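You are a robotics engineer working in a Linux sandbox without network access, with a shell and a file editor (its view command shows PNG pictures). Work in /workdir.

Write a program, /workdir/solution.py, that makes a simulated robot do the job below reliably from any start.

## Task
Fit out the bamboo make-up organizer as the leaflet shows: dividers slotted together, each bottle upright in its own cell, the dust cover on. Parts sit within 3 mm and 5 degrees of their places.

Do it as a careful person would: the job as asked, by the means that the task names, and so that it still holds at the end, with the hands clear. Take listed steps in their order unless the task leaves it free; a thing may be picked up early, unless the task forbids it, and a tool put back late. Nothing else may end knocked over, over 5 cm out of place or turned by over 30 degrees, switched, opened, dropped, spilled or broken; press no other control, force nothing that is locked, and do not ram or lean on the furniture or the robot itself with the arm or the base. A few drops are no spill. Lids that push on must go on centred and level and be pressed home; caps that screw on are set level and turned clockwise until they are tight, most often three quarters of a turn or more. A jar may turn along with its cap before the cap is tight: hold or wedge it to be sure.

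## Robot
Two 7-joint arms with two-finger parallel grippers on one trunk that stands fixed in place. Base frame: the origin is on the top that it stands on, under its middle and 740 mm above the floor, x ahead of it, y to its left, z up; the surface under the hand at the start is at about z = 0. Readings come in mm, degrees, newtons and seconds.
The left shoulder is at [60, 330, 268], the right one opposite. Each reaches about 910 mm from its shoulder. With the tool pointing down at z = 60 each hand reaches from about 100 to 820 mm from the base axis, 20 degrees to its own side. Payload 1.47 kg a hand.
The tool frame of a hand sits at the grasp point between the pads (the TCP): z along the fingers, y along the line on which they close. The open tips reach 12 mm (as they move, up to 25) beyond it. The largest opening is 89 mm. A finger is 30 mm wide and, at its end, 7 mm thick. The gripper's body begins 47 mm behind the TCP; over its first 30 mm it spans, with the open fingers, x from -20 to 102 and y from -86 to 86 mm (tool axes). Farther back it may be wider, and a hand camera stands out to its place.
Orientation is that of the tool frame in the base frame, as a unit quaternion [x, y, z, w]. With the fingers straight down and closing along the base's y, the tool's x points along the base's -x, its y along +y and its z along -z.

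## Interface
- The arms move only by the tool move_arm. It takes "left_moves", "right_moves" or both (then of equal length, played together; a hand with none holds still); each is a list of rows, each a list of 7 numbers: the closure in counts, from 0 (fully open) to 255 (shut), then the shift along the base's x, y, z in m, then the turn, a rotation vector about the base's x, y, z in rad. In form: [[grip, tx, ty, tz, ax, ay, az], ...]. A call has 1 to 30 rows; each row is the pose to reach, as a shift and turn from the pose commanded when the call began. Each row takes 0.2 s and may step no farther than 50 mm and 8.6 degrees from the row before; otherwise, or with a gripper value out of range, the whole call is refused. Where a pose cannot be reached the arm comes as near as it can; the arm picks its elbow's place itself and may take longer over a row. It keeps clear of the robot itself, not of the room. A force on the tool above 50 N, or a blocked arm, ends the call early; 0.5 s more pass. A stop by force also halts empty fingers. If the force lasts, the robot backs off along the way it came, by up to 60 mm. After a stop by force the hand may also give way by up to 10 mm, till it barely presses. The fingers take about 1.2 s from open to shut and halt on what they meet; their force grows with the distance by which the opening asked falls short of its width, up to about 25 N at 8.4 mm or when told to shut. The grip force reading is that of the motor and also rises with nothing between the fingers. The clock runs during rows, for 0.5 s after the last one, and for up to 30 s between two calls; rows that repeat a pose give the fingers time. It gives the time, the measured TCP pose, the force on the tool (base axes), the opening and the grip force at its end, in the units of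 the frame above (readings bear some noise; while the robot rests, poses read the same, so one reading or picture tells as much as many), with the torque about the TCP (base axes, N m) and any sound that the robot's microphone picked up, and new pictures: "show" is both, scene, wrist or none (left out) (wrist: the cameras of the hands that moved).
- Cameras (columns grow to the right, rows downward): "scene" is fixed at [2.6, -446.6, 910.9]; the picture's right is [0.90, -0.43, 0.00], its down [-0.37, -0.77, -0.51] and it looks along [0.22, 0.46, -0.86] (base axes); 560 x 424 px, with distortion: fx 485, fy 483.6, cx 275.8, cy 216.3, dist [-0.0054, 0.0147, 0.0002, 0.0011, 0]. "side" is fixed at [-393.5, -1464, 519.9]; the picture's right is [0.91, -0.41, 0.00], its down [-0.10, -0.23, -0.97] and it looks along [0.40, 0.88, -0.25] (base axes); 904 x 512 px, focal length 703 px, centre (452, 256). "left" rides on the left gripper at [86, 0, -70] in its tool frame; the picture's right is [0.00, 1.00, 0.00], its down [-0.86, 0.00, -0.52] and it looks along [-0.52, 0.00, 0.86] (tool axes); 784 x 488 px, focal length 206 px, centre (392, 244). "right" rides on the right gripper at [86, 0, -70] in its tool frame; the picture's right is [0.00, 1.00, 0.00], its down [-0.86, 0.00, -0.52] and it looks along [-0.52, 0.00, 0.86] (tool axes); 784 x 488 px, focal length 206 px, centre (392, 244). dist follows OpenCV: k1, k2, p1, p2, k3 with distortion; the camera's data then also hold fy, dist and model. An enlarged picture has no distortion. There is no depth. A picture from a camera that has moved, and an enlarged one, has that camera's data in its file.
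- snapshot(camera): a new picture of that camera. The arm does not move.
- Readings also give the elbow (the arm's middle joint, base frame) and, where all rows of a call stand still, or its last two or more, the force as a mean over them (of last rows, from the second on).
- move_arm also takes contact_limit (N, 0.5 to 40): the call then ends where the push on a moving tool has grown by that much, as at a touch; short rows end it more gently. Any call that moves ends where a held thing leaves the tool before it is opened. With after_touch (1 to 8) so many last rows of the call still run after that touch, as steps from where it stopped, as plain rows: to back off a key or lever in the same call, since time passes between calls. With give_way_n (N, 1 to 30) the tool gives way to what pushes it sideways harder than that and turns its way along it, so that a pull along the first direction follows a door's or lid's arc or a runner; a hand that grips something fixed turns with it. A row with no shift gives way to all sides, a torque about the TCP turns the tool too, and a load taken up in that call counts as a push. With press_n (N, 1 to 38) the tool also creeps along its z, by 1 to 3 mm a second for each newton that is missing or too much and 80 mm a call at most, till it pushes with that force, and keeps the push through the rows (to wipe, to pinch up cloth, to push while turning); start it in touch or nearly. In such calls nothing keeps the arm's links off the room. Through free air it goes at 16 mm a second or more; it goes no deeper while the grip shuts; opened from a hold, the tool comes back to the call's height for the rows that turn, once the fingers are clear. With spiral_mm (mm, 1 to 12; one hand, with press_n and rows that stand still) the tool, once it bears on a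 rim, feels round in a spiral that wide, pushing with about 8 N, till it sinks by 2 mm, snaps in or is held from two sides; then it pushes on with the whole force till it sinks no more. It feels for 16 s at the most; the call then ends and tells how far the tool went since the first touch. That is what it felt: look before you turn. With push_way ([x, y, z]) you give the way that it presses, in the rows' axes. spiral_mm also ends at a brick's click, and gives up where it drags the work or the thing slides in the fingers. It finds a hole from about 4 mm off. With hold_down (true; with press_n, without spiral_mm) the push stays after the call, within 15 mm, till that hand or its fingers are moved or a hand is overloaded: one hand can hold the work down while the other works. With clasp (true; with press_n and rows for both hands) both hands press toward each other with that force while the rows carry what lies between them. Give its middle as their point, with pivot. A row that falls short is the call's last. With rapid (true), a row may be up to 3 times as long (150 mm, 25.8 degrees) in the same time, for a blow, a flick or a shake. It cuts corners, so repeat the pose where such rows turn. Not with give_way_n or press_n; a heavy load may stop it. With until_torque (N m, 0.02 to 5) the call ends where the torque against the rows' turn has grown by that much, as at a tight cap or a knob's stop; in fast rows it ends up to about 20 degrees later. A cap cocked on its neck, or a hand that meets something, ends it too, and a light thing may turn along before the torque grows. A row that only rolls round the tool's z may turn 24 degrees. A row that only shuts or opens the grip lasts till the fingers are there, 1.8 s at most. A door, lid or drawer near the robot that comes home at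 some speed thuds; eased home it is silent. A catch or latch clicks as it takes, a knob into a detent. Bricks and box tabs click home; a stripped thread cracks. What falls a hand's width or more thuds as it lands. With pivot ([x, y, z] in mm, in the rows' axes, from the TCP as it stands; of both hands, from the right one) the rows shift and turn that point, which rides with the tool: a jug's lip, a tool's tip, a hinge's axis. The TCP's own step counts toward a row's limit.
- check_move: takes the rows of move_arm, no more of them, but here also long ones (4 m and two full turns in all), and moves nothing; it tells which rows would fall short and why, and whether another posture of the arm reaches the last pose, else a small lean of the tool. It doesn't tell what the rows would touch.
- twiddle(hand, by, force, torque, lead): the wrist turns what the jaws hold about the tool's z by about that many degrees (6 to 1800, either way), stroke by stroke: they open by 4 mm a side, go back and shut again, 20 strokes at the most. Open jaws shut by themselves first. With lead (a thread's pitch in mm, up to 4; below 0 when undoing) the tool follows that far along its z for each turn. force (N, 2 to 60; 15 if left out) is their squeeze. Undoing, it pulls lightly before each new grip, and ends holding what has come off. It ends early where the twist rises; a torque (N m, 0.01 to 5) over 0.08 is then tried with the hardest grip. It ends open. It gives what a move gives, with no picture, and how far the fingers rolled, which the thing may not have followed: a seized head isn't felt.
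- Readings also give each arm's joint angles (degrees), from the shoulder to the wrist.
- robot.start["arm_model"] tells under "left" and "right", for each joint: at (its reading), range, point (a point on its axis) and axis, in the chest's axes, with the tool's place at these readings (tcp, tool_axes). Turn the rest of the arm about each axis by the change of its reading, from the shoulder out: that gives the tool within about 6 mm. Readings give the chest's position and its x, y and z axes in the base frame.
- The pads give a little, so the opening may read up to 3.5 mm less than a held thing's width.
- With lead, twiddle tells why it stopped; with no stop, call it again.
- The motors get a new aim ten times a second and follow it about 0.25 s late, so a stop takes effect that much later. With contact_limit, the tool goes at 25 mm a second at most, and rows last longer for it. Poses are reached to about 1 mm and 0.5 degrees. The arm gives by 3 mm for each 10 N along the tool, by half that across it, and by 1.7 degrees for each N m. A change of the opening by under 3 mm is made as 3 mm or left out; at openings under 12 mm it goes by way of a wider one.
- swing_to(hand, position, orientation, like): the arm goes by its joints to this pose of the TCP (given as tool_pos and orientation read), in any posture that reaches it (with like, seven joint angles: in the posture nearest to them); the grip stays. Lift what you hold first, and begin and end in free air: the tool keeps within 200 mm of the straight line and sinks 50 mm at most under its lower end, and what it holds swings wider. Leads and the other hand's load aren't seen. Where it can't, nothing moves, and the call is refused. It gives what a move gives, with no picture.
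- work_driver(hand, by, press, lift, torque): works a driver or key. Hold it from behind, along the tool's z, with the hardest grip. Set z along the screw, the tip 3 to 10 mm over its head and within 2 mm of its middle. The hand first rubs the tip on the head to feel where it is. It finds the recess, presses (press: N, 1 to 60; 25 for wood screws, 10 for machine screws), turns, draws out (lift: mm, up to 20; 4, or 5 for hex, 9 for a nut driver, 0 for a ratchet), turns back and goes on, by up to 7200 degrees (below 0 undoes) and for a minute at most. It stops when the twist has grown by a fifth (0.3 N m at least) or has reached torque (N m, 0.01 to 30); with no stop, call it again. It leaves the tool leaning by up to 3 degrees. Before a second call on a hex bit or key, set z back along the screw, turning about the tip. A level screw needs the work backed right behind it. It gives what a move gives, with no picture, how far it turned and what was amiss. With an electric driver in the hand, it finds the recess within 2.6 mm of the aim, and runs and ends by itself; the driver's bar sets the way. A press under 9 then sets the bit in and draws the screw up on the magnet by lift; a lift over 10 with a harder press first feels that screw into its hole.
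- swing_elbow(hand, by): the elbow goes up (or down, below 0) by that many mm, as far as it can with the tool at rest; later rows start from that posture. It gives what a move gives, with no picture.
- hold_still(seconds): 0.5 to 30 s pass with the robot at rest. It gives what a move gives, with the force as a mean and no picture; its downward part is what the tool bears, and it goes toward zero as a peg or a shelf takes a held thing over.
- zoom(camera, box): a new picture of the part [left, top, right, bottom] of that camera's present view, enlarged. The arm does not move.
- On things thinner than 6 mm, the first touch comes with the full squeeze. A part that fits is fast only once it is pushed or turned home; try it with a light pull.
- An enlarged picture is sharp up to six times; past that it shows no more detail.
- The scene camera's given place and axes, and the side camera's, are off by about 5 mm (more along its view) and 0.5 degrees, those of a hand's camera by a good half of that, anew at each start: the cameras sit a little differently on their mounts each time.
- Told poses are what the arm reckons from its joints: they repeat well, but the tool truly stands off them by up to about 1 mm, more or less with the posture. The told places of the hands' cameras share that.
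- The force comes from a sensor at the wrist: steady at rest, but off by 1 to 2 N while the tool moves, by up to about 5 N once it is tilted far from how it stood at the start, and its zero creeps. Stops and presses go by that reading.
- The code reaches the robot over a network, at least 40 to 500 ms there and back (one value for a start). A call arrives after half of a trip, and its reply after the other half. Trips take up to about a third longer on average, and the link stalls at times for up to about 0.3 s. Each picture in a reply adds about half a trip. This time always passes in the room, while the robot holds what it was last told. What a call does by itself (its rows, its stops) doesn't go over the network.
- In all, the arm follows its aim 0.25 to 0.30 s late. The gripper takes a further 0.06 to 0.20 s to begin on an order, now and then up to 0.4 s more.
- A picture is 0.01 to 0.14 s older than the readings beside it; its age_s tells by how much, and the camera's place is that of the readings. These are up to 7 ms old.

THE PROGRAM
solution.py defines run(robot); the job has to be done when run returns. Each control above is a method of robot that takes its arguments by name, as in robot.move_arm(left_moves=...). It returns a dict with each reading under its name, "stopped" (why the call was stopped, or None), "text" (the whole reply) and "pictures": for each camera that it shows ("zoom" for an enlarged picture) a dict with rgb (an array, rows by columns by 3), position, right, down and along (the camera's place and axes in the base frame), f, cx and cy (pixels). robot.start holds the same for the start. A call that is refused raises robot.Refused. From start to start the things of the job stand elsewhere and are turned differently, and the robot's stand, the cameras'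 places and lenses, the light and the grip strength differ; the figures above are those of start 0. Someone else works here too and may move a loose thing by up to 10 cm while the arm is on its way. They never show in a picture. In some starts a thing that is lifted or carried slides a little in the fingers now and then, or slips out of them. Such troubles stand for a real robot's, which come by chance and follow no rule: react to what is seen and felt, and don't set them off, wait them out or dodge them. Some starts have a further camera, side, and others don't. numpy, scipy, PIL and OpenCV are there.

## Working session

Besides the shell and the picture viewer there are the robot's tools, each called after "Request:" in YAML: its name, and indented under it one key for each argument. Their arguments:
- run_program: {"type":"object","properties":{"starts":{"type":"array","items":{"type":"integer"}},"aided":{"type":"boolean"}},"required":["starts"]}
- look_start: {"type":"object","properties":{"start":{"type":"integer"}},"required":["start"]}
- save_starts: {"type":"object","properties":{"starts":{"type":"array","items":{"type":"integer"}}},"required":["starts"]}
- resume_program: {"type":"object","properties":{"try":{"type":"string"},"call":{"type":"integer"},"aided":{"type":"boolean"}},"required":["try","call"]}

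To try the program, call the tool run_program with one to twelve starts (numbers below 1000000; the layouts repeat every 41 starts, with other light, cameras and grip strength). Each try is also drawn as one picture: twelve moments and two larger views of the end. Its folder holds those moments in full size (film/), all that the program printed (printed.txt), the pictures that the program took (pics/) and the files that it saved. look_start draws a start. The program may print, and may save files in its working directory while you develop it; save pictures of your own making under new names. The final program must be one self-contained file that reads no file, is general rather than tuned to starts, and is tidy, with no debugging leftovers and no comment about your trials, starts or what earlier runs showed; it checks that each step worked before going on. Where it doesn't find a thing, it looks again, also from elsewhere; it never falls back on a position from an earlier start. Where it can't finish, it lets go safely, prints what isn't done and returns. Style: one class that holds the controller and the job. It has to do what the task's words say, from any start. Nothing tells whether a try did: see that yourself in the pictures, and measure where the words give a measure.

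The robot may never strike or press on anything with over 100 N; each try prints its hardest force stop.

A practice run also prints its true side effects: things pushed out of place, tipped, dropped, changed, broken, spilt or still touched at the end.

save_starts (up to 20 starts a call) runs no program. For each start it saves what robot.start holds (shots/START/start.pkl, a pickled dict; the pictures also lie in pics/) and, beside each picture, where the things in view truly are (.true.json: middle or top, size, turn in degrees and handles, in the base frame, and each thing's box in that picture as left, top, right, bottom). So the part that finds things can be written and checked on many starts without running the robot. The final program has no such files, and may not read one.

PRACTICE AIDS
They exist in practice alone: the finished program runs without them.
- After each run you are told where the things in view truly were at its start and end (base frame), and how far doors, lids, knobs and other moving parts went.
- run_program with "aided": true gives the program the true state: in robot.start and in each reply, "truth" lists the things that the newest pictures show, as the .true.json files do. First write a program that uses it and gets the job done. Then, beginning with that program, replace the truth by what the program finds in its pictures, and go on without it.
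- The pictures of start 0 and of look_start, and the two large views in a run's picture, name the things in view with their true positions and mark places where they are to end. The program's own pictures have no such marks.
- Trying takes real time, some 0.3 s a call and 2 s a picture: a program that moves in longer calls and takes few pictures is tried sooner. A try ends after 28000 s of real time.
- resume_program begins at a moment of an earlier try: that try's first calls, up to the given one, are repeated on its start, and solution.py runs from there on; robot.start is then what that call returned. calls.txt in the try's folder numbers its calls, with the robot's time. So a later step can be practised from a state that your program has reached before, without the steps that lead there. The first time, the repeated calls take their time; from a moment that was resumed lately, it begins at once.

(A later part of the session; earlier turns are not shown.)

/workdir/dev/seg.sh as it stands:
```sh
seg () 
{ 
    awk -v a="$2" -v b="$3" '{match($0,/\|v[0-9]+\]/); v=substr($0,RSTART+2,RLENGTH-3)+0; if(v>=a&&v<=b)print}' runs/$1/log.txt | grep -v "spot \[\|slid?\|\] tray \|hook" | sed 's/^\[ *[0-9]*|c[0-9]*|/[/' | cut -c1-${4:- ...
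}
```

```bash
cd /workdir; source dev/seg.sh; f(){ grep -v "recheck\|  check\|find \|load " | cut -c1-$1; }; seg 027_start45 68 90 400 | f 150 | head -24; grep "\] tray " runs/027_start45/log.txt | awk -F'[][]' '{split($4,a," "); if (a[1]^2+a[2]^2>9) print}' | head -5; echo; seg 027_start46 108 115 400 | f 170| head; grep "v114\]   check" runs/027_start46/log.txt | cut -c1-130 | head -4; echo; seg 027_start42 120 128 400 | f 150 | head -8
```

```text
[v68] LOSE beige foundation [301.44  -0.69 100.09] {'name': 'beige foundation bottle', 'centre': [300.0, -32.0, 52.0], 'size': [24.0, 39.0, 74.0], 'ya
[v68] DROP right None [-0.05 -0.09  0.    0.    0.    0.  ] 28.10 [ 0.3  0.  -0.1]
[v69] landed beige foundation from [207.  -5.] 2 [([300.0, -32.0, 52.0], 3.0, 57, [16.0, 89.0])]
[v71] study 0.66 2
[v71]   true study [-81.97 103.01  15.04] yaw 67.61 tilt 57 100.31
[v71] plan beige foundation left spot -28.64 tilt -35.00 rolls 31.37 -129.81 room 5.56 2.51
[v74] NOT PICKED beige foundation
[v76] study 0.56 2
[v76]   true study [ 61.36 116.49 -28.81] yaw -0.92 tilt 57 3.32
[v76] plan beige foundation right spot 0.00 tilt 1.76 rolls -4.53 -0.43 room 16.14 10.20
[v80] not gripped None
[v80] NOT PICKED beige foundation
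[v82] study 0.65 2
[v82]   true study [130.08 -17.52  13.7 ] yaw -68.33 tilt 57 98.74
[v82] plan beige foundation left spot -27.97 tilt -35.00 rolls 31.13 -129.43 room 5.57 3.07
[v86] grip 0.00 [ 12.  20.  16. 122.  17.  68.  28.]
[v86] LOSE beige foundation [329.43  84.77  43.93] {'name': 'beige foundation bottle', 'centre': [292.0, 0.0, 52.0], 'size': [24.0, 39.0, 74.0], 'yaw'
[v86] not gripped None
[v89] FAILED no way was found to bring the beige foundation to its place
[v89] plan pink lacquer right spot -0.00 tilt 0.00 rolls 46.15 -38.02 room 20.44 9.77
[ 832|c502|v93] tray 0.30 0.32 [ 1.19 -3.3  -0.06]
[ 835|c505|v94] tray 0.30 0.34 [ 1.16 -3.43 -0.16]

[v108] seated 0.71 [ 0.14 -0.87  0.58 -0.48  0.8  -0.35]
[v108] plan orange serum right spot -0.00 tilt 0.00 rolls 4.35 -2.82 room 17.66 18.76
[v110] grip 20.10 [ 47. -19.  29. 163.  16.  35. -16.]
[v111] LOSE orange serum [ 471.1  -122.07  100.63] {'name': 'orange serum bottle', 'centre': [565.0, -171.0, 19.0], 'size': [39.0, 39.0, 77.0], 'yaw': -5.0, 'tilt': 91, '
[v111] DROP right None [-0. -0.  0. -0.  0. -0.] 28.10 [-0.1  0.   0. ]
[v112] landed orange serum from [149. -47.] 2 [([565.0, -171.0, 19.0], -5.0, 91, [-8.0, 47.0])]
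[v114] FAILED no way was found to bring the orange serum to its place
[v114] end worst 549.4 mm 91 deg; bad: 7

[v120] seated 0.76 [ 0.48  0.02  0.35 -0.1  -0.82  0.87]
[v120] plan orange serum right spot -0.00 tilt 0.00 rolls -10.54 7.58 room 54.50 20.93
[v122] grip 19.90 [ 33.  13.  10. 128.  -4.  39.  13.]
[v123] LOSE orange serum [226.33  56.64 100.11] {'name': 'orange serum bottle', 'centre': [226.0, 57.0, 117.0], 'size': [39.0, 39.0, 77.0], 'yaw': -89
[v123] DROP right None [-0.  0.  0. -0.  0.  0.] 28.80 [0.5 0.9 0.1]
[v124] landed orange serum from [399.  -8.] 4 [([226.0, 57.0, 117.0], -89.0, 0, [78.0, 155.0])]
[v126] study 0.46 2
[v126]   true study [ 0.07 -0.72  1.32] yaw -0.29 tilt 0 0.26
```

```bash
cd /workdir && cat dev/src/a_geometry.py dev/src/b_things.py
```

```text
"""Fits out the bamboo make-up organizer: dividers, bottles and dust cover, in the leaflet's order.

Lengths are in mm and angles in degrees. A pose is a 4 x 4 matrix in the base frame. Each thing has a shape made
of convex solids, which serves to find it in the hand cameras' pictures and to keep the hands clear of it.
"""
import heapq
import itertools
from operator import itemgetter
from types import SimpleNamespace as Record

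import cv2
import numpy as np
from numpy.linalg import inv, norm
from scipy.optimize import least_squares
from scipy.spatial import ConvexHull, KDTree
from scipy.spatial.transform import Rotation

first_of = itemgetter(0)


# ---------------------------------------------------------------- poses

def frame(place, axes=np.eye(3)):
    pose = np.eye(4)
    pose[:3, :3], pose[:3, 3] = axes, place
    return pose


def spin(axis, angle):
    return frame((0, 0, 0), Rotation.from_euler(axis, angle, degrees=True).as_matrix())


def level(x, y, yaw=0.0, z=0.0):
    return frame((x, y, z)) @ spin('z', yaw)


def twist(step):
    """The pose for a shift followed by a rotation vector."""
    return frame(step[:3], Rotation.from_rotvec(step[3:], degrees=True).as_matrix())


def untwist(pose):
    return np.r_[pose[:3, 3], Rotation.from_matrix(pose[:3, :3]).as_rotvec(degrees=True)]


def carry(pose, points):
    return np.asarray(points, float) @ pose[:3, :3].T + pose[:3, 3]


def wrap(angle, period=360):
    return (angle + period / 2) % period - period / 2


def bearing(vector):
    return np.degrees(np.arctan2(vector[1], vector[0]))


def yaw_of(pose):
    return bearing(pose[:2, 0])


def raised(pose, height):
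    return frame((0, 0, height)) @ pose


def stands(pose):
    return pose[2, 2] > 0.8


def thinned(poses, count):
    """At most so many of the poses, evenly spread, with the first and the last."""
    return [poses[i] for i in np.unique(np.linspace(0, len(poses) - 1, count).round().astype(int))]


def unit(angle):
    return np.array([np.cos(np.radians(angle)), np.sin(np.radians(angle)), 0.0])


# ---------------------------------------------------------------- shapes

def block(xs, ys, zs):
    return np.array(list(itertools.product(xs, ys, zs)), float)


def disc(span, step):
    """Level shifts on a grid, out to the span."""
    line = np.arange(-(span // step), span // step + 1) * step
    shifts = block(line, line, [0])
    return shifts[norm(shifts, axis=1) <= span + step / 2]


def turned(*profile):
    """Corners of a round solid, given as (radius, height) pairs."""
    return np.array([r * unit(a) + (0, 0, z) for r, z in profile for a in range(0, 360, 9)])


def rounded(x, y, z, radius):
    """Corners of a box with rounded edges that stands on the origin."""
    ball = np.array([np.cos(np.radians(b)) * unit(a) + (0, 0, np.sin(np.radians(b)))
                     for a in range(0, 91, 30) for b in range(0, 91, 30)])
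    corner = np.array([x, y, z]) / 2 - radius + radius * ball
    return np.vstack([corner * signs for signs in block((-1, 1), (-1, 1), (-1, 1))]) + (0, 0, z / 2)


def hull_edges(corners, hull, pitch):
    """Samples along a solid's edges: place, direction, the normals of the two faces, and length."""
    samples = []
    for i, (triangle, normal) in enumerate(zip(hull.simplices, hull.equations[:, :3])):
        for k, j in enumerate(hull.neighbors[i]):
            other = hull.equations[j, :3]
            if j > i and normal @ other < 0.9999:
                a, b = corners[np.delete(triangle, k)]
                length = norm(b - a)
                count = max(1, round(length / pitch))
                samples += [[*(a + (b - a) * (n + 0.5) / count), *(b - a) / length, *normal, *other, length / count]
                            for n in range(count)]
    return np.array(samples)


def shape(*solids, pitch=2.5, stress_ends=0):
    """Face planes and samples of edges and skin, for convex solids that are each given as (paint, corners).

    Clear solids hide nothing and show no edges; a seam's edges show as bright lines. Where solids of one paint
    join there is no edge. A long thin shape may have its short edges count for more.
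    """
    hulls = [(paint, corners, ConvexHull(corners)) for paint, corners in solids]
    planes, edges, skin, paints, cloud = [], [], [], [], []
    rng = np.random.default_rng(0)
    for paint, corners, hull in hulls:
        own, triangles = hull_edges(corners, hull, pitch), corners[hull.simplices]
        area = norm(np.cross(triangles[:, 1] - triangles[:, 0], triangles[:, 2] - triangles[:, 0]), axis=1) / 2
        picks = rng.choice(len(area), int(area.sum() / pitch ** 2) + 1, p=area / area.sum())
        spots = np.einsum('nk,nkd->nd', rng.dirichlet((1, 1, 1), len(picks)), triangles[picks])
        cloud += [own[:, :3], spots]
        for faces in (h.equations for p, _, h in hulls if p == paint and h is not hull):
            own = own[(own[:, :3] @ faces[:, :3].T + faces[:, 3]).max(1) > 0.01]
        own[:, 12] *= 1 + stress_ends * (abs(own[:, 3]) < 0.9)
        if paint != 'clear':
            edges.append(np.c_[own, np.full(len(own), paint == 'seam')])
        if paint not in ('clear', 'seam'):
            planes.append(np.unique(hull.equations.round(5), axis=0))
            skin.append(np.c_[spots, hull.equations[picks, :3]][::4])
            paints += [paint] * len(skin[-1])
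    corners, cloud = np.vstack([c for _, c in solids]), np.vstack(cloud)
    low, high = corners.min(0), corners.max(0)
    return Record(planes=planes, edges=np.vstack(edges), skin=np.vstack(skin), paints=np.array(paints),
                  cloud=cloud[np.unique(cloud // (2 * pitch), axis=0, return_index=True)[1]],
                  box=np.array([low, high]), corners=block(*zip(low, high)), middle=(low + high) / 2,
                  radius=norm(high - low) / 2)


def grounded(form, stance):
    """The pose of a shape that is turned as in the stance and rests on the table with its middle over the origin."""
    corners = form.corners @ stance[:3, :3].T
    return frame((*-corners.mean(0)[:2], -corners[:, 2].min()), stance[:3, :3])


def lies_over(body, place, margin=0):
    """Whether a place lies over the footprint of a body that has been found."""
    if body.pose is None:
        return False
    return (abs(carry(inv(body.pose), (*place[:2], 0))) < body.shape.box[1] + margin)[:2].all()


def gap_to(boxes, points):
    """The least distance between boxes, each given as its lower and upper corner, and points."""
    outside = np.maximum(np.maximum(boxes[:, None, 0] - points, points - boxes[:, None, 1]), 0)
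    return np.sqrt((outside ** 2).sum(2).min(initial=1e4))


def gaps_to_rays(places, starts, eye):
    """How far places lie from the stretches between starts and the eye."""
    rays = eye - starts
    along = np.clip(((places - starts) * rays).sum(-1) / (rays * rays).sum(-1), 0, 1)
    return norm(starts + along[:, None] * rays - places, axis=1)


def blocked(points, eye, body, grow):
    """Which of the points the body hides from the eye, with its solids grown by so much."""
    back = inv(body.pose)
    points, eye = carry(back, points), carry(back, eye)
    near = np.flatnonzero(gaps_to_rays(body.shape.middle, points, eye) < body.shape.radius + 2 * abs(grow))
    hidden = np.zeros(len(points), bool)
    for planes in body.shape.planes if len(near) else ():
        a = points[near] @ planes[:, :3].T + planes[:, 3] - grow
        b = planes[:, :3] @ eye + planes[:, 3] - grow
        t = a / np.where(a == b, 1e-9, a - b)
        enter = np.where(a > 0, np.where(b > 0, 2, t), 0).max(1)
        leave = np.where((a <= 0) & (b > 0), t, 1).min(1)
        hidden[near[enter < leave]] = True
    return hidden


# ---------------------------------------------------------------- the organizer and its parts

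FLOOR, RIM, RACK_POSTS = 8.0, 38.0, 18.0
LONG_SLOTS, SHORT_SLOTS = (-30.5, 14.5), (-26.5, 26.5)
CELL_ROWS = (-53.0, 0.0, 53.0)
RACK_ROWS = (-60.0, -20.0, 20.0, 60.0)


def tray_shape():
    solids = [block((-79, 79), (-91, 91), (0, FLOOR))]
    for s in (-1, 1):
        solids += [block((s * 65, s * 71), (-77, 77), (FLOOR, RIM)), block((-71, 71), (s * 77, s * 83), (FLOOR, RIM))]
    return shape(*[('wood', c) for c in solids])


def divider_shape(paint, length, notches, notched_on_top):
    """A divider that stands on the origin: a whole half, and a half in three pieces between the notches."""
    end = length / 2
    whole, cut = ((0, 4, 15), (15, 26, 30)) if notched_on_top else ((15, 26, 30), (0, 4, 15))

    def piece(left, right, heights):
        outline = []
        for z in heights:
            outer = z in (0, 30)
            outline += [(x - s * outer * (2 if abs(x) == end else 1.2), y, z)
                        for x, s in ((left, -1), (right, 1)) for y in (-2.5, 2.5)]
        return paint, np.array(outline, float)

    a, b = notches
    return shape(piece(-end, end, whole), piece(-end, a - 3, cut), piece(a + 3, b - 3, cut), piece(b + 3, end, cut),
                 pitch=1.7, stress_ends=3)


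def rack_shape(dividers):
    """The holder and the dividers that stand in it, as one shape."""
    return shape(('dark', HOLDER.corners), *[(d.paint, d.shape.corners + (0, d.rack_row, FLOOR)) for d in dividers],
                 stress_ends=2)


def bottle_shape(kind, colour):
    if kind == 'serum':
        return shape((colour, turned((17.5, 0), (19.5, 2), (19.5, 41), (17, 46), (11, 49))),
                     ('white', turned((10, 49), (10, 62))), ('white', turned((6, 62), (6, 74), (3.5, 77))))
    if kind == 'lacquer':
        return shape((colour, rounded(31, 39, 36, 4)), ('black', turned((8, 36), (8, 70))))
    return shape((colour, rounded(24, 39, 50, 3.5)), ('gold', turned((9.5, 50), (9.5, 74))))


COLOURS = {'foundation': ('cream', 'beige', 'brown'), 'lacquer': ('pink', 'red', 'purple'),
           'serum': ('blue', 'orange', 'green')}

TRAY = tray_shape()
RIBS = shape(*[('wood', block((x + s * 3.5, x + s * 6.5), (e * 74, e * 77), (FLOOR, RIM)))
               for x in LONG_SLOTS for s in (-1, 1) for e in (-1, 1)])
LONG = divider_shape('walnut', 153, SHORT_SLOTS, True)
SHORT = divider_shape('maple', 129, LONG_SLOTS, False)
HOLDER = shape(('dark', block((-40, 40), (-75, 75), (0, FLOOR))))
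KNOB = shape(('wood', turned((12, 87), (12, 109))))
COVER = shape(('wood', turned((12, 87), (12, 109))), ('clear', block((-75, 75), (-87, 87), (0, 87))),
              ('seam', block((-73.7, 73.7), (-85.7, 85.7), (84.5, 84.51))))
SHEET = shape(('paper', np.array([(x, y, z) for x in (-210, 210) for y, z in ((-96, 0), (38, 265), (40, 264))])),
              pitch=8)
LEAFLET = shape(('paper', np.array([(x, y, z) for x in (-210, 210) for y, z in ((-96, 0), (38, 265), (97, 0))])),
                pitch=5)
WALL_BEHIND_LEAFLET = 125
PILLAR = shape(('robot', turned((63, 0), (63, 10))), ('robot', turned((48, 0), (48, 160), (62, 330))), pitch=5)
POST = shape(('robot', turned((50, 0), (50, 48))), ('robot', block((-120, 70), (-28, 28), (90, 112))),
             ('robot', np.vstack([turned((22, 0)), turned((22, 600)) - (140, 0, 0)])), pitch=5)

# Ranges of hue, saturation and lightness, from CIE Lab.
ANY_HUE = (-180, 180)
PAINTS = {
    'cream': ((70, 92), (13, 30), (35, 90)), 'beige': ((56, 68), (30, 56), (25, 68)),
    'brown': ((38, 56), (25, 62), (6, 38)), 'pink': ((-2, 16), (28, 65), (25, 70)),
    'red': ((22, 37), (62, 130), (12, 45)), 'purple': ((-54, -36), (45, 110), (6, 35)),
    'blue': ((-80, -66), (45, 100), (10, 45)), 'orange': ((45, 61), (64, 95), (20, 62)),
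    'green': ((135, 151), (35, 80), (14, 55)), 'gold': ((70, 98), (35, 80), (18, 95)),
    'wood': ((68, 83), (40, 70), (20, 75)), 'maple': ((77, 100), (14, 48), (25, 95)),
    'walnut': ((35, 62), (20, 60), (4, 45)), 'black': (ANY_HUE, (0, 200), (0, 14)),
    'white': (ANY_HUE, (0, 15), (62, 100)), 'paper': (ANY_HUE, (0, 14), (60, 100)),
    'grey': (ANY_HUE, (0, 6), (25, 66)), 'slate': ((-170, -50), (0, 25), (20, 70)),
}
TABLE_PAINTS = ('grey', 'slate')


# ---------------------------------------------------------------- the hand

def tip_reach(opening):
    """How far the fingertips reach beyond the TCP."""
    return np.interp(opening, (40, 70, 89), (25, 19, 12))


def hand_blocks(opening):
    """The hand as boxes in the tool frame, each as its lower and upper corner."""
    inner, tip = opening / 2, tip_reach(opening)
    boxes = [((-38, -55, -150), (38, 55, -47)), ((-60, -40, -122), (0, 40, -80)),
             ((38, -20, -102), (108, 20, -60)), ((-55, -55, -300), (55, 55, -150))]
    for near, far, top, bottom in ((0, 8, tip - 4, tip), (0, 15, tip - 45, tip - 4), (0, 30, tip - 65, tip - 45),
                                   (0, max(64 - inner, 42), -75, tip - 60)):
        boxes += [((-15, inner + near, top), (15, inner + far, bottom)),
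                  ((-15, -inner - far, top), (15, -inner - near, bottom))]
    return np.array(boxes, float)


def pointing_down(heading, tilt=0.0):
    """The tool's axes with its camera toward the heading; a tilt above 0 lifts the camera."""
    return spin('z', heading) @ spin('x', 180) @ spin('y', tilt)


def heading_of(tool):
    return bearing(tool[:2, 1]) + 90


def wrist_of(tool):
    return carry(tool, (0, 0, -247))
```

```bash
cd /workdir && cat dev/src/c_vision.py
```

```text
# ---------------------------------------------------------------- pictures

# How far a thing on the table, or a camera on its hand, may plausibly shift and turn in a fit.
ON_TABLE = (8, 8, 0, 0, 0, 8)
MOUNT_PLAY = (3, 3, 3, 0.5, 0.5, 0.5)


def eye_of(view):
    return view.told @ view.mount.pose


def project(view, points):
    """Pixel places and depths of points in the base frame."""
    local = carry(inv(eye_of(view)), points)
    depth = np.maximum(local[..., 2], 1.0)
    return view.centre + view.focal * local[..., :2] / depth[..., None], depth


def cached(view, key, make):
    if key not in view.cache:
        view.cache[key] = make()
    return view.cache[key]


def colours(view, octave):
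    if octave == 0:
        return cached(view, 0, lambda: cv2.GaussianBlur(view.rgb.astype(np.float32), (0, 0), 0.8))
    return cached(view, octave, lambda: cv2.pyrDown(colours(view, octave - 1)))


def slopes(view, octave):
    """The colour gradient's products xx, xy and yy."""
    def make():
        gx, gy = (cv2.Sobel(colours(view, octave), cv2.CV_32F, *d, scale=1 / 8) for d in ((1, 0), (0, 1)))
        return np.dstack([(gx * gx).mean(2), (gx * gy).mean(2), (gy * gy).mean(2)])
    return cached(view, ('slopes', octave), make)


def tones(view, pixels):
    """Hue, saturation and lightness at the pixel places."""
    smooth = cached(view, 'smooth', lambda: cv2.GaussianBlur(view.rgb, (0, 0), 0.8))
    lab = cv2.cvtColor(sample(smooth, pixels).reshape(1, -1, 3) / np.float32(255), cv2.COLOR_RGB2Lab)
    light, a, b = lab.reshape(-1, 3).T.reshape((3,) + pixels.shape[:-1])
    return np.degrees(np.arctan2(b, a)), 100 * np.hypot(a, b) / (light + 16), light


def likeness(view, paint, pixels):
    """From 0 to 1, how well the pixel places match the paint; 'any' stands for all but the table's."""
    if paint == 'any':
        return 1 - np.maximum(*(likeness(view, other, pixels) for other in TABLE_PAINTS))
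    match = np.float32(1)
    for tone, (low, high), soft in zip(tones(view, pixels), PAINTS[paint], (7, 8, 10)):
        match = match * np.clip(1 - np.maximum(low - tone, tone - high) / soft, 0, 1)
    return match


def uncovered(view):
    """1 where the picture is free of the camera's own hand, else 0."""
    def make():
        mask = np.zeros(view.rgb.shape[:2], np.float32)
        mask[2:-2, 2:-2] = 1
        boxes = hand_blocks(view.opening)
        for low, high in [((-38, -55, -58), (38, 55, -47)), *boxes[4:]]:
            pixels, _ = project(view, carry(view.tool, block(*zip(np.subtract(low, 0.7), np.add(high, 0.7)))))
            cv2.fillConvexPoly(mask, cv2.convexHull(pixels.clip(-2e4, 2e4).round().astype(np.int32)), 0)
        return mask
    return cached(view, 'uncovered', make)


def sample(image, pixels, octave=0):
    """The image's values at the pixel places, which may have any leading shape."""
    spots = pixels.reshape(-1, 2) / 2 ** octave
    count = len(spots)
    spots = np.vstack([spots, np.zeros((1024 - count % 1024, 2))]).clip(-9e3, 9e3).astype(np.float32)
    values = cv2.remap(image, spots.reshape(-1, 1024, 2), None, cv2.INTER_LINEAR)
    return values.reshape(len(spots), -1)[:count].reshape(pixels.shape[:-1] + image.shape[2:])


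def in_sight(view, points, others, body=None):
    """Which points nothing hides; the edge of the picture and the hand are left to `uncovered`."""
    eye, seen = eye_of(view)[:3, 3], np.ones(len(points), bool)
    if len(points) and len(others):
        middle = points.mean(0)
        gaps = gaps_to_rays(np.array([carry(other.pose, other.shape.middle) for other in others]), middle, eye)
        spread = norm(points - middle, axis=1).max() + 2
        for other in (other for other, gap in zip(others, gaps) if gap < other.shape.radius + spread):
            seen[seen] = ~blocked(points[seen], eye, other, 1.0)
    if body is not None:
        seen[seen] = ~blocked(points[seen], eye, body, -0.15)
    return seen


def outline(view, body, others):
    """Places, directions, lengths and line flags of the body's silhouette and crease samples in sight."""
    edges = body.shape.edges
    rays = carry(inv(body.pose), eye_of(view)[:3, 3]) - edges[:, :3]
    one, two = (edges[:, 6:9] * rays).sum(1), (edges[:, 9:12] * rays).sum(1)
    crease = (edges[:, 6:9] * edges[:, 9:12]).sum(1) < 0.5
    edges = edges[(one * two < 0) | (crease & (one > 0))]
    points = carry(body.pose, edges[:, :3])
    seen = in_sight(view, points, others, body)
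    return points[seen], edges[seen, 3:6] @ body.pose[:3, :3].T, edges[seen, 12], edges[seen, 13] > 0


def skin_in_sight(view, body, others):
    """Places and paints of some skin samples that face the camera."""
    points = carry(body.pose, body.shape.skin[:, :3])
    rays = eye_of(view)[:3, 3] - points
    facing = ((body.shape.skin[:, 3:] @ body.pose[:3, :3].T) * rays).sum(1) / norm(rays, axis=1)
    picks = np.flatnonzero((facing > 0.3) & np.isin(body.shape.paints, list(PAINTS)))
    picks = picks[::1 + len(picks) // 150]
    picks = picks[in_sight(view, points[picks], others, body)]
    return points[picks], body.shape.paints[picks]


def across(view, points, directions):
    """Pixel places, depths and unit normals in the picture of edge samples."""
    pixels, depth = project(view, points)
    along = project(view, points + directions)[0] - pixels
    along /= np.maximum(norm(along, axis=-1, keepdims=True), 1e-9)
    return pixels, depth, along[..., ::-1] * (-1, 1)


def octave_for(view, depth, size):
    """The octave of the picture in which a pixel spans about so many mm."""
    return int(np.clip(np.round(np.log2(size * view.focal / np.median(depth))), 0, 5))


def rate_shifts(body, shifts, views, others, step):
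    """For each shift of the body, from 0 to 1, how well edges and colours in the views bear it out."""
    edge_sum = edge_count = paint_sum = paint_count = 1e-6
    for view in views:
        samples = outline(view, body, others)
        points, directions, lengths, lines = (s[::1 + len(s) // 160] for s in samples)
        if len(points) < 5:
            continue
        pixels, depth, normals = across(view, points + shifts[:, None], directions)
        octave = octave_for(view, depth, step / 2)
        xx, xy, yy = np.moveaxis(sample(slopes(view, octave), pixels, octave), -1, 0)
        over = np.maximum(xx * normals[..., 0] ** 2 + 2 * xy * normals.prod(-1) + yy * normals[..., 1] ** 2, 0)
        strength = np.maximum(np.sqrt(over) - np.sqrt(np.maximum(xx + yy - over, 0)), 0)
        if lines.any():
            octave = octave_for(view, depth, 1.2)
            left, mid, right = (sample(colours(view, octave), pixels + k * 2 ** octave * normals, octave).mean(-1)
                                for k in (-2, 0, 2))
            strength = np.where(lines, 2 * np.maximum(mid - np.maximum(left, right), 0), strength)
        weight = sample(uncovered(view), pixels) * lengths / lengths.sum()
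        edge_sum = edge_sum + (weight * strength / (strength + 4)).sum(1)
        edge_count = edge_count + weight.sum(1)
        points, paints = skin_in_sight(view, body, others)
        for paint in set(paints):
            pixels, _ = project(view, points[paints == paint] + shifts[:, None])
            weight = sample(uncovered(view), pixels) / len(points)
            paint_sum = paint_sum + (weight * likeness(view, paint, pixels)).sum(1)
            paint_count = paint_count + weight.sum(1)
    floor = np.full(len(shifts), 0.6)
    return 0.7 * edge_sum / np.maximum(edge_count, floor) + 0.3 * paint_sum / np.maximum(paint_count, floor)


def search(form, poses, views, others, shifts, step):
    """Each pose at the best of the shifts, which lie a step apart, as (rating, pose), the best first."""
    found = []
    for pose in poses:
        ratings = rate_shifts(Record(shape=form, pose=pose), shifts, views, others, step)
        found.append((ratings.max(), frame(shifts[ratings.argmax()]) @ pose))
    return sorted(found, key=first_of, reverse=True)


def nearest_edges(view, pixels, normals, depth, reach, lines):
    """Offset along the normal, in pixels, and strength of the clearest step, or bright line, within the reach."""
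    octave = octave_for(view, depth, 1.2 if lines else reach / 4)
    scale = 2 ** octave
    width = np.maximum(reach * view.focal / depth / scale, 1.2)[:, None]
    steps = np.arange(-np.ceil(width.max()) - 3, np.ceil(width.max()) + 3.1, 0.5)
    line = pixels[:, None] + scale * steps[:, None] * normals[:, None]
    along = scale * normals[:, None, ::-1] * (1, -1)
    profile = sum(sample(colours(view, octave), line + k * along, octave) for k in (-1.5, -0.5, 0.5, 1.5)) / 4
    if lines:
        grey = profile.mean(2)
        answer = np.maximum(grey[:, 4:-4] - np.maximum(grey[:, :-8], grey[:, 8:]), 0)
    else:
        answer = norm(profile[:, 5:-3] - profile[:, 3:-5], axis=2) / np.sqrt(3)
    before, here, after, steps = answer[:, :-2], answer[:, 1:-1], answer[:, 2:], steps[5:-5]
    peaks = np.where((here >= before) & (here > after), here, 0)
    best = np.arange(len(pixels)), (np.sqrt(peaks) * np.exp(-0.5 * (steps / width) ** 2)).argmax(1)
    bend = np.minimum(before[best] - 2 * here[best] + after[best], -1e-6)
    return scale * (steps[best[1]] + 0.25 * np.clip((before[best] - after[best]) / bend, -2, 2)), peaks[best]


def fit(body, views, others, freedom, reach=4.0, axes=np.eye(3), mount=None):
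    """Moves the body till its edges lie on those in the views, and tells which share of them then does.

    The freedom gives how far it may plausibly shift along and turn about the axes. With a mount, the place of
    the camera on its hand is fitted too.
    """
    spread = np.maximum(np.r_[freedom, MOUNT_PLAY if mount else ()], 1e-5)
    moved, share = np.zeros(len(spread)), 0.0
    for near in np.geomspace(reach, 0.5, 7):
        pivot = frame(carry(body.pose, body.shape.middle), axes)
        rows, misses, weights, met, total = [], [], [], 0.0, 0.0
        for view in views:
            samples = outline(view, body, others)
            inside = sample(uncovered(view), project(view, samples[0])[0]) > 0.99
            points, directions, lengths, lines = (s[inside] for s in samples)
            if len(points) < 5:
                continue
            pixels, depth, normals = across(view, points, directions)
            offset, strength = nearest_edges(view, pixels, normals, depth, near, False)
            if lines.any():
                offset, strength = np.where(lines, nearest_edges(view, pixels, normals, depth, near, True),
                                            (offset, strength))
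            eye, grain = eye_of(view), depth / view.focal
            push = np.c_[normals, -(normals * (pixels - view.centre)).sum(1) / view.focal] @ eye[:3, :3].T
            row = [sign * np.c_[push @ at[:3, :3], np.radians(np.cross(points - at[:3, 3], push)) @ at[:3, :3]]
                   for sign, at in [(1, pivot)] + [(-1, eye)] * bool(mount)]
            miss, slack = offset * grain, np.maximum(near, 1.2 * grain)
            rows.append(np.hstack(row))
            misses.append(miss)
            weights.append(lengths / 5 * strength / (strength + 4) / (1 + (2 * miss / slack) ** 2) ** 2
                           / (0.04 + (0.4 * grain) ** 2))
            met += lengths[(abs(miss) < 1.3 * slack) & (strength > 1.5)].sum()
            total += lengths.sum()
        if total < 30:
            return 0.0
        rows, misses, weights = np.vstack(rows), np.hstack(misses), np.hstack(weights)
        change = np.linalg.solve(rows.T @ (rows * weights[:, None]) + np.diag(spread ** -2),
                                 rows.T @ (weights * misses) - moved / spread ** 2)
        moved += change
        body.pose = pivot @ twist(change[:6]) @ inv(pivot) @ body.pose
        if mount:
            mount.pose = mount.pose @ twist(change[6:])
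        share = met / total
    return share


def paint_map(paint, grid, views, others):
    """The mean likeness to the paint at points, over the views that cover them."""
    total, seen = np.zeros(len(grid), np.float32), np.zeros(len(grid), np.float32)
    for view in views:
        pixels, depth = project(view, grid)
        covered = np.flatnonzero((sample(uncovered(view), pixels) > 0.5) & (depth < 700))
        if len(covered):
            match = likeness(view, paint, pixels[covered])
            match[match > 0.05] *= in_sight(view, grid[covered[match > 0.05]], others)
            total[covered] += match
            seen[covered] += 1
    return total / np.maximum(seen, 1)


def table_outline(views):
    """The convex outline of the table top."""
    xs, ys = np.arange(-300, 900, 10), np.arange(-800, 800, 10)
    grid = block(xs, ys, [0])
    match = sum(paint_map(paint, grid, views, []) for paint in TABLE_PAINTS)
    mask = (match > 0.7).reshape(len(xs), len(ys)).astype(np.uint8)
    _, labels = cv2.connectedComponents(cv2.morphologyEx(mask, cv2.MORPH_OPEN, np.ones((5, 5))))
    top = labels.ravel() == 1 + np.bincount(labels.ravel(), minlength=2)[1:].argmax()
    return ConvexHull(grid[top, :2]).equations


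def within(outline_planes, points, margin):
    return (points[..., :2] @ outline_planes[:, :2].T + outline_planes[:, 2]).max(-1) < -margin


def colour_spots(paint, height, radius, views, others, table, count):
    """The likeliest places on the table for a patch of this paint, seen at this height."""
    pitch = max(4.0, radius / 5)
    xs, ys = np.arange(-200, 800, pitch), np.arange(-750, 750, pitch)
    grid = block(xs, ys, [height])
    mean = (paint_map(paint, grid, views, others) * within(table, grid, 35)).reshape(len(xs), len(ys))
    near, far = (cv2.GaussianBlur(mean, (0, 0), k * radius / pitch) for k in (0.6, 1.5))
    patch, spots = (near - far).ravel(), []
    while len(spots) < count and patch.max() > 0.02:
        spots.append(grid[patch.argmax(), :2])
        patch[norm(grid[:, :2] - spots[-1], axis=1) < 1.6 * radius] = 0
    return spots


def best_views(views, place, others, count=3):
    """The views that show the surroundings of a place most fully and finely."""
    points, rated = place + block((-20, 20), (-20, 20), (0, 25)), []
    for view in views:
        pixels, depth = project(view, points)
        share = (sample(uncovered(view), pixels) * in_sight(view, points, others)).mean()
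        if share > 0.3:
            rated.append((share ** 2 * min(view.focal / depth.mean(), 2), view))
    return [view for _, view in sorted(rated, key=first_of, reverse=True)[:count]]


def rating(body, views, others, step=2.5):
    return float(rate_shifts(body, np.zeros((1, 3)), views, others, step)[0])


def best_fit(form, guesses, views, others, shifts, step, freedom, axes=np.eye(3)):
    """The best of the poses guessed for a shape, shifted and refined, as (rating, pose)."""
    best = 0.0, guesses[0]
    for _, pose in search(form, guesses, views, others, shifts, step)[:3]:
        body = Record(shape=form, pose=pose)
        fit(body, views, others, freedom, 1.3 * step, axes)
        best = max(best, (rating(body, views, others, min(step, 2.5)), body.pose), key=first_of)
    return best


def best_apart(form, found, others):
    """The best of the matches, each given as (rating, pose), that lie where nothing else is."""
    taken = np.array([carry(other.pose, other.shape.middle) for other in others])
    return max(((score, pose) for score, pose in found if norm(taken - carry(pose, form.middle), axis=1).min() > 20),
               key=first_of, default=(0, np.eye(4)))


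def fit_mount(body, views, others, mount):
    """Fits a camera's mount along with the pose of a thing on the table; tells which share of its edges is met.

    Each view is first matched alone, since the mount may be off by as much as lies between parallel edges.
    """
    start, corners, seen = body.pose, body.shape.corners, []
    guesses = [start @ level(0, 0, yaw, z) for yaw in (-1.5, 0, 1.5) for z in (-8, -4, 0, 4, 8)]
    for view in views:
        _, pose = best_fit(body.shape, guesses, [view], others, disc(16, 1.5), 1.5, (8, 8, 4, 0, 0, 8))
        seen.append(project(view, carry(pose, corners)))

    def misses(unknown):
        mount.pose, body.pose = twist(unknown[:6]), start @ level(*unknown[6:])
        gaps = [(project(view, carry(body.pose, corners))[0] - pixels) * depth[:, None] / view.focal
                for view, (pixels, depth) in zip(views, seen)]
        return np.r_[np.ravel(gaps), unknown[:6] / MOUNT_PLAY]

    misses(least_squares(misses, np.zeros(9), loss='soft_l1').x)
    return fit(body, views, others, ON_TABLE, 2.5, mount=mount)
```

```bash
cd /workdir && cat dev/src/d_control.py
```

```text
# ---------------------------------------------------------------- the robot and its job

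ROW_SHIFT, ROW_TURN = 35.0, 8.0
CARRY_HEIGHT = 100.0
OPEN = 88.0
MAX_SPAN = 635.0
FOUND = 0.5
MAX_TRIES = 10
MEETING_PLACE = (330.0, 0.0, 200.0)
# Where a hand may wait: bearing and distance from its shoulder, and height.
PARKING = ((80, 430, 260), (100, 430, 260), (120, 430, 260), (60, 430, 260), (30, 400, 330), (0, 330, 480),
           (-20, 300, 520))


class OrganizerJob:
    def __init__(self, robot):
        self.robot = robot
        self.hands = [Record(name=name, side=side, shoulder=np.array([60.0, 330.0 * side, 268.0]), opening=OPEN,
                             mount=Record(pose=np.eye(4)), load=None, parked=False)
                      for name, side in (('left', 1), ('right', -1))]
        self.note(robot.start)
        for hand in self.hands:
            first = self.view_from(hand, robot.start['pictures'][hand.name])
            hand.camera = Record(pose=inv(hand.tool) @ first.told, focal=first.focal, centre=first.centre,
                                 size=np.array(first.rgb.shape[1::-1]))
        self.fixtures = [Record(shape=POST, pose=np.eye(4))]
        self.fixtures += [Record(shape=PILLAR, pose=frame(hand.shoulder * (1, 1, 0))) for hand in self.hands]
        self.leaflet = Record(shape=LEAFLET, pose=None)
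        self.tray = Record(shape=TRAY, pose=None)
        self.holder = Record(shape=HOLDER, pose=None)
        self.table = self.latest_view = None
        self.parts = self.list_parts()

    @staticmethod
    def list_parts():
        """The parts in the leaflet's order, with their seats in the tray's frame.

        A part is pinched, `width` across, with the fingertips `tip` above its foot, at one of the `spots` along it.
        """
        def part(name, kind, paint, form, seat, period, width, tip, spots=(0,), rack_row=None):
            return Record(name=name, kind=kind, paint=paint, shape=form, seat=seat, period=period, width=width,
                          tip=tip, spots=spots, rack_row=rack_row, pose=None, last_seen=None, done=False, failed=[])

        parts = [part(f'long divider {n + 1}', 'divider', 'walnut', LONG, level(x, 0, 90, FLOOR), 180, 5, 13,
                      (0, -46, 46, -55, 55), RACK_ROWS[1 - n]) for n, x in enumerate(LONG_SLOTS)]
        parts += [part(f'short divider {n + 1}', 'divider', 'maple', SHORT, level(0, y, 0, FLOOR), 360, 5, 13,
                       (-8, 41), RACK_ROWS[3 - n]) for n, y in enumerate(SHORT_SLOTS)]
        for kind, x, period, width, tip in (('foundation', -49, 180, 19, 54), ('lacquer', -8, 180, 16, 52),
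                                            ('serum', 41, 0, 20, 51.5)):
            parts += [part(f'{paint} {kind}', kind, paint, bottle_shape(kind, paint), level(x, y, 0, FLOOR), period,
                           width, tip) for paint, y in zip(COLOURS[kind], CELL_ROWS)]
        return parts + [part('dust cover', 'cover', 'wood', COVER, level(0, 0, 0, FLOOR), 180, 24, 90)]

    # ------------------------------------------------------------ moving

    def note(self, reading):
        """Takes in what the robot tells about its hands."""
        self.reading = reading
        for hand in self.hands:
            place, turn, force, hand.gap, hand.joints = (reading[f'{hand.name}_{key}'] for key in (
                'tool_pos', 'orientation', 'contact_force', 'opening', 'joint angles'))
            hand.tool, hand.force = frame(place, Rotation.from_quat(turn).as_matrix()), np.array(force, float)
            if hand.load:
                hand.load.pose = hand.tool @ hand.hold

    @staticmethod
    def rows(hand, poses):
        """The robot's rows for the poses; their turns run on past half a circle."""
        grip = int(np.interp(hand.opening, (0, 8.1, 15.9, 26.1, 46.8, 68.1, 88), (255, 230, 210, 180, 120, 60, 0)))
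        rows, before = [], np.zeros(3)
        for pose in poses:
            turn = np.radians(untwist(pose @ inv(hand.tool))[3:])
            before = min(turn, turn * (1 - 2 * np.pi / max(norm(turn), 1e-6)), key=lambda way: norm(way - before))
            rows.append([grip, *((pose[:3, 3] - hand.tool[:3, 3]) / 1000).tolist(), *before.tolist()])
        return {hand.name + '_moves': rows}

    def play(self, hand, poses, **options):
        """Takes the hand through poses that lie a row apart; tells whether it got to the last, with its load."""
        hand.parked = False
        for first in range(0, len(poses), 20):
            batch = poses[first:first + 20]
            batch = self.line(hand.tool, batch[0]) + batch[1:]
            self.note(self.robot.move_arm(**self.rows(hand, batch), **options))
            if hand.load and not self.holds(hand):
                self.lose(hand.load)
                hand.load = None
                return False
            off = untwist(inv(batch[-1]) @ hand.tool)
            if self.reading['stopped'] or norm(off[:3]) > 8 or norm(off[3:]) > 3:
                return False
        return True

    @staticmethod
    def holds(hand):
        return -3.8 < hand.gap - hand.width < 2

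    def set_fingers(self, hand, opening):
        hand.opening = opening
        self.play(hand, [hand.tool] * 3)

    @staticmethod
    def line(start, end, stride=ROW_SHIFT):
        shift, turn = end[:3, 3] - start[:3, 3], untwist(end @ inv(start))[3:]
        count = int(np.ceil(max(norm(shift) / stride, norm(turn) / ROW_TURN, 1.001) - 0.01))
        return [frame(start[:3, 3] + t * shift, twist(np.r_[0, 0, 0, t * turn])[:3, :3] @ start[:3, :3])
                for t in np.arange(1, count + 1) / count]

    def slide(self, hand, end, stride=ROW_SHIFT):
        return self.play(hand, self.line(hand.tool, end, stride) + [end] * 2)

    def feel(self, hand, end, limit=4):
        """Goes straight and slowly toward a pose; tells whether the tool met nothing on the way."""
        return self.play(hand, self.line(hand.tool, end, 5) + [end], contact_limit=limit)

    def settle(self, hand, end, within=0.4):
        """Works off what the arm is short of a pose close by."""
        for _ in range(4):
            off = untwist(inv(end) @ hand.tool)
            if norm(off[:3]) < within and norm(off[3:]) < within / 2:
                break
            if not self.play(hand, [end @ twist(0.25 * off)] * 3):
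                return False
        return True

    @staticmethod
    def roll(hand, tool):
        """How far the camera is turned from pointing away from the shoulder; the last joint ends at about 180."""
        angle = wrap(heading_of(tool) - bearing(wrist_of(tool) - hand.shoulder))
        if tool is hand.tool:
            joint = hand.side * hand.joints[6]
            return joint + wrap(angle - joint)
        return angle

    def strain(self, hand, tool):
        """Grows as the arm nears the ends of its range; infinite beyond them."""
        wrist, roll = wrist_of(tool), abs(self.roll(hand, tool))
        span, to_other = norm(wrist - hand.shoulder), norm(wrist[:2] - hand.shoulder[:2] * (1, -1))
        if not 150 < span < MAX_SPAN or roll > 160:
            return np.inf
        return (roll / 110) ** 4 + sum(max(excess, 0) ** 2 for excess in (
            (span - 480) / 80, (260 - span) / 50, (300 - to_other) / 70))

    def sweep(self, hand, start, end, bulge, first_roll):
        """Poses along a line, or an arc if it bulges sideways, with the wrist rolling the way that it can."""
        a, b = start[:3, 3], end[:3, 3]
        side = np.cross((0, 0, 1), b - a) * bulge
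        leans = [inv(spin('z', heading_of(tool))) @ frame((0, 0, 0), tool[:3, :3]) for tool in (start, end)]
        lean = untwist(leans[1] @ inv(leans[0]))

        def place(t):
            return a + t * (b - a) + 4 * t * (1 - t) * side

        stations = wrist_of(start), *map(place, (0.25, 0.5, 0.75)), wrist_of(end)
        turn = wrap(np.diff([bearing(p - hand.shoulder) for p in stations])).sum() + self.roll(hand, end) - first_roll
        count = int(np.ceil(max(np.hypot(norm(b - a), 4 * norm(side)) / ROW_SHIFT,
                                (abs(turn) + norm(lean)) / ROW_TURN, 1e-6)))
        return [frame(place(t)) @ spin('z', heading_of(start) + t * turn) @ twist(t * lean) @ leans[0]
                for t in np.arange(1, count + 1) / count]

    def things(self, *but):
        """All whose place is known, except those named."""
        bodies = [self.leaflet, *self.fixtures, self.tray, self.holder, *self.parts]
        return [b for b in bodies if b.pose is not None and not any(b is other for other in but)]

    def cloud(self, *but):
        return np.vstack([carry(body.pose, body.shape.cloud) for body in self.things(*but)])

    def wall_gap(self, points):
        return WALL_BEHIND_LEAFLET - carry(inv(self.leaflet.pose), points)[:, 1].max()

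    def room(self, tool, opening, cloud, load=None):
        """The least distance from the hand, and from a load given as (shape, hold), to anything else."""
        boxes = hand_blocks(opening)
        corners = carry(tool, boxes[:, np.array(list(itertools.product((0, 1), repeat=3))), range(3)].reshape(-1, 3))
        gaps = [corners[:, 2].min() + 3, self.wall_gap(corners)]
        for pose, solids in [(tool, boxes)] + ([(tool @ load[1], load[0].box[None])] if load else []):
            local = carry(inv(pose), cloud)
            near = ((local > solids[:, 0].min(0) - 25) & (local < solids[:, 1].max(0) + 25)).all(1)
            gaps.append(gap_to(solids, local[near]))
        return min(gaps)

    def routes(self, hand, start, end, opening, cloud, load=None):
        """Clear ways that rise, cross and sink, as poses a row apart; first those short and well off the shoulder."""
        lowest, options = min(max(start[2, 3], end[2, 3]), 200), []
        longest = max(MAX_SPAN, *(norm(wrist_of(tool) - hand.shoulder) + 20 for tool in (start, end)))
        off_wall = min(130, self.wall_gap([wrist_of(start), wrist_of(end)]) - 5)
        for extra, bulge in itertools.product((0, 30, 70, 130, 200), (0, 0.2, -0.2, 0.45, -0.45)):
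            up, over = (raised(tool, max(lowest + extra - tool[2, 3], 0)) for tool in (start, end))
            way = self.sweep(hand, up, over, bulge, self.roll(hand, start))
            wrists = np.array([wrist_of(tool) for tool in way])
            arms = wrists - hand.shoulder
            if extra and np.allclose([up, over], [start, end]):
                continue
            if norm(arms, axis=1).max() < longest and abs(bearing(arms.T)).max() < 145 \
                    and self.wall_gap(wrists) > off_wall:
                cost = extra / 50 + 3 * abs(bulge) + max(300 - norm(arms[:, :2], axis=1).min(), 0) / 40
                options.append((cost, self.line(start, up) + way + self.line(over, end)))
        ends = min(self.room(tool, opening, cloud, load) for tool in (start, end))
        tight = []
        for _, way in sorted(options, key=first_of):
            room = min(self.room(tool, opening, cloud, load) for tool in way)
            if room >= np.clip(ends - 1, 0.5, 18):
                yield way + [end]
            elif room >= 8:
                tight.append(way + [end])
        yield from tight

    def in_reach(self, hand, poses):
        return 'fall short' not in self.robot.check_move(**self.rows(hand, thinned(poses, 30)))['text']

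    def make_way_for(self, hand):
        """Parks the other hand, and tells whether that is now out of the way."""
        return all(self.park(other) for other in self.hands if other is not hand)

    def travel(self, hand, end, opening=None):
        """Takes the hand to a pose through free air; tells whether it got there."""
        return self.make_way_for(hand) and self.cross(hand, end, opening)

    @staticmethod
    def bulk(hand):
        """The hand's opening, and its load as (shape, hold), as `room` takes them."""
        return (hand.width, (hand.load.shape, hand.hold)) if hand.load else (hand.opening, None)

    def cross(self, hand, end, opening=None):
        width, load = self.bulk(hand)
        opening = hand.opening if load or opening is None else opening
        for remedy in (None, self.raise_elbow, self.step_clear):
            if remedy is None or remedy(hand):
                routes = self.routes(hand, hand.tool, end, max(width, opening), self.cloud(hand.load), load)
                for way in itertools.islice(routes, 3):
                    if self.in_reach(hand, way):
                        hand.opening = opening
                        return self.play(hand, way)
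        return False

    def raise_elbow(self, hand):
        """Tells whether the elbow moved."""
        before = self.reading[hand.name + '_elbow']
        self.note(self.robot.swing_elbow(hand=hand.name, by=300))
        return norm(np.subtract(self.reading[hand.name + '_elbow'], before)) > 15

    def step_clear(self, hand):
        """Steps aside if the robot's body or the other arm keeps the hand from rising; tells whether it did."""
        if self.in_reach(hand, [raised(hand.tool, 40)]):
            return False
        away = bearing(min((hand.tool[:3, 3] - other.shoulder for other in self.hands), key=norm))
        cloud, (width, load) = self.cloud(hand.load), self.bulk(hand)
        need = np.clip(self.room(hand.tool, width, cloud, load) - 1, 0.5, 10)
        for rise, turn in itertools.product((60, 25), (0, 45, -45, 90, -90)):
            way = self.line(hand.tool, frame(60 * unit(away + turn) + (0, 0, rise)) @ hand.tool, 10)
            if min(self.room(tool, width, cloud, load) for tool in way) >= need and self.in_reach(hand, way):
                self.say('STEP CLEAR', hand.name, rise, turn)
                return self.play(hand, way)
        return False

    def park(self, hand):
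        """Takes an empty hand out to its own side, or else high up, where it is in nobody's way."""
        if not (hand.parked or hand.load):
            spots = [frame(hand.shoulder * (1, 1, 0) + distance * unit(hand.side * angle) + (0, 0, height))
                     @ pointing_down(hand.side * angle) for angle, distance, height in PARKING]
            if not any(self.is_free(spot) and self.cross(hand, spot) for spot in spots):
                self.say('NO PARKING', hand.name)
                self.step_clear(hand)
            self.raise_elbow(hand)
            hand.parked = hand.tool[2, 3] > 180
        return hand.parked

    def is_free(self, tool):
        """Whether the open hand has room to spare in this pose."""
        return self.room(tool, OPEN, self.cloud()) > 15 and self.wall_gap([wrist_of(tool)]) > 130

    def hands_for(self, place):
        """The hand with a load, or else both, the one that has it easier first."""
        return [hand for hand in self.hands if hand.load] or sorted(
            self.hands, key=lambda hand: norm(place[:2] - hand.shoulder[:2]) + 150 * hand.parked)

    # ------------------------------------------------------------ looking

    def view_from(self, hand, picture):
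        axes = Rotation.from_matrix(np.array([picture['right'], picture['down'], picture['along']]).T).as_matrix()
        return Record(rgb=picture['rgb'], told=frame(picture['position'], axes), mount=hand.mount, focal=picture['f'],
                      centre=np.array([picture['cx'], picture['cy']]) - 0.5, tool=hand.tool,
                      opening=hand.gap, cache={})

    def look(self, hand, *bodies, margin=25):
        """A picture from the hand's camera, enlarged to the bodies or else to what lies clear of the fingers."""
        camera = hand.camera
        low, high = camera.size * (0.2, 0), camera.size * (0.8, 0.6)
        if bodies:
            points = np.vstack([carry(body.pose, body.shape.edges[::3, :3]) for body in bodies])
            points = points[:, None] + block((-margin, margin), (-margin, margin), [0])
            local = carry(inv(hand.tool @ camera.pose @ hand.mount.pose), points.reshape(-1, 3))
            pixels = camera.centre + camera.focal * local[:, :2] / np.maximum(local[:, 2:], 20)
            low = pixels.min(0).clip(0, camera.size * 0.7 - 80)
            high = pixels.max(0).clip(low + 80, camera.size * (1, 0.7))
        reply = self.robot.zoom(camera=hand.name, box=[int(v) for v in (*low, *high)])
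        self.latest_view = self.view_from(hand, reply['pictures']['zoom'])
        return self.latest_view

    def look_down_at(self, hand, place, height, rolls):
        """Brings the camera over a place, or as near as the shoulder allows, with the first wrist roll in reach."""
        outward = np.asarray(place) - hand.shoulder[:2]
        place = hand.shoulder[:2] + outward * max(1, 270 / norm(outward))
        for roll in rolls:
            heading = bearing(outward) + roll
            tool = frame((*(place - (86 - 0.2 * (height + 40)) * unit(heading)[:2]), height)) @ pointing_down(heading)
            if self.strain(hand, tool) < np.inf and self.is_free(tool) and self.travel(hand, tool, OPEN):
                return True
        return False
```

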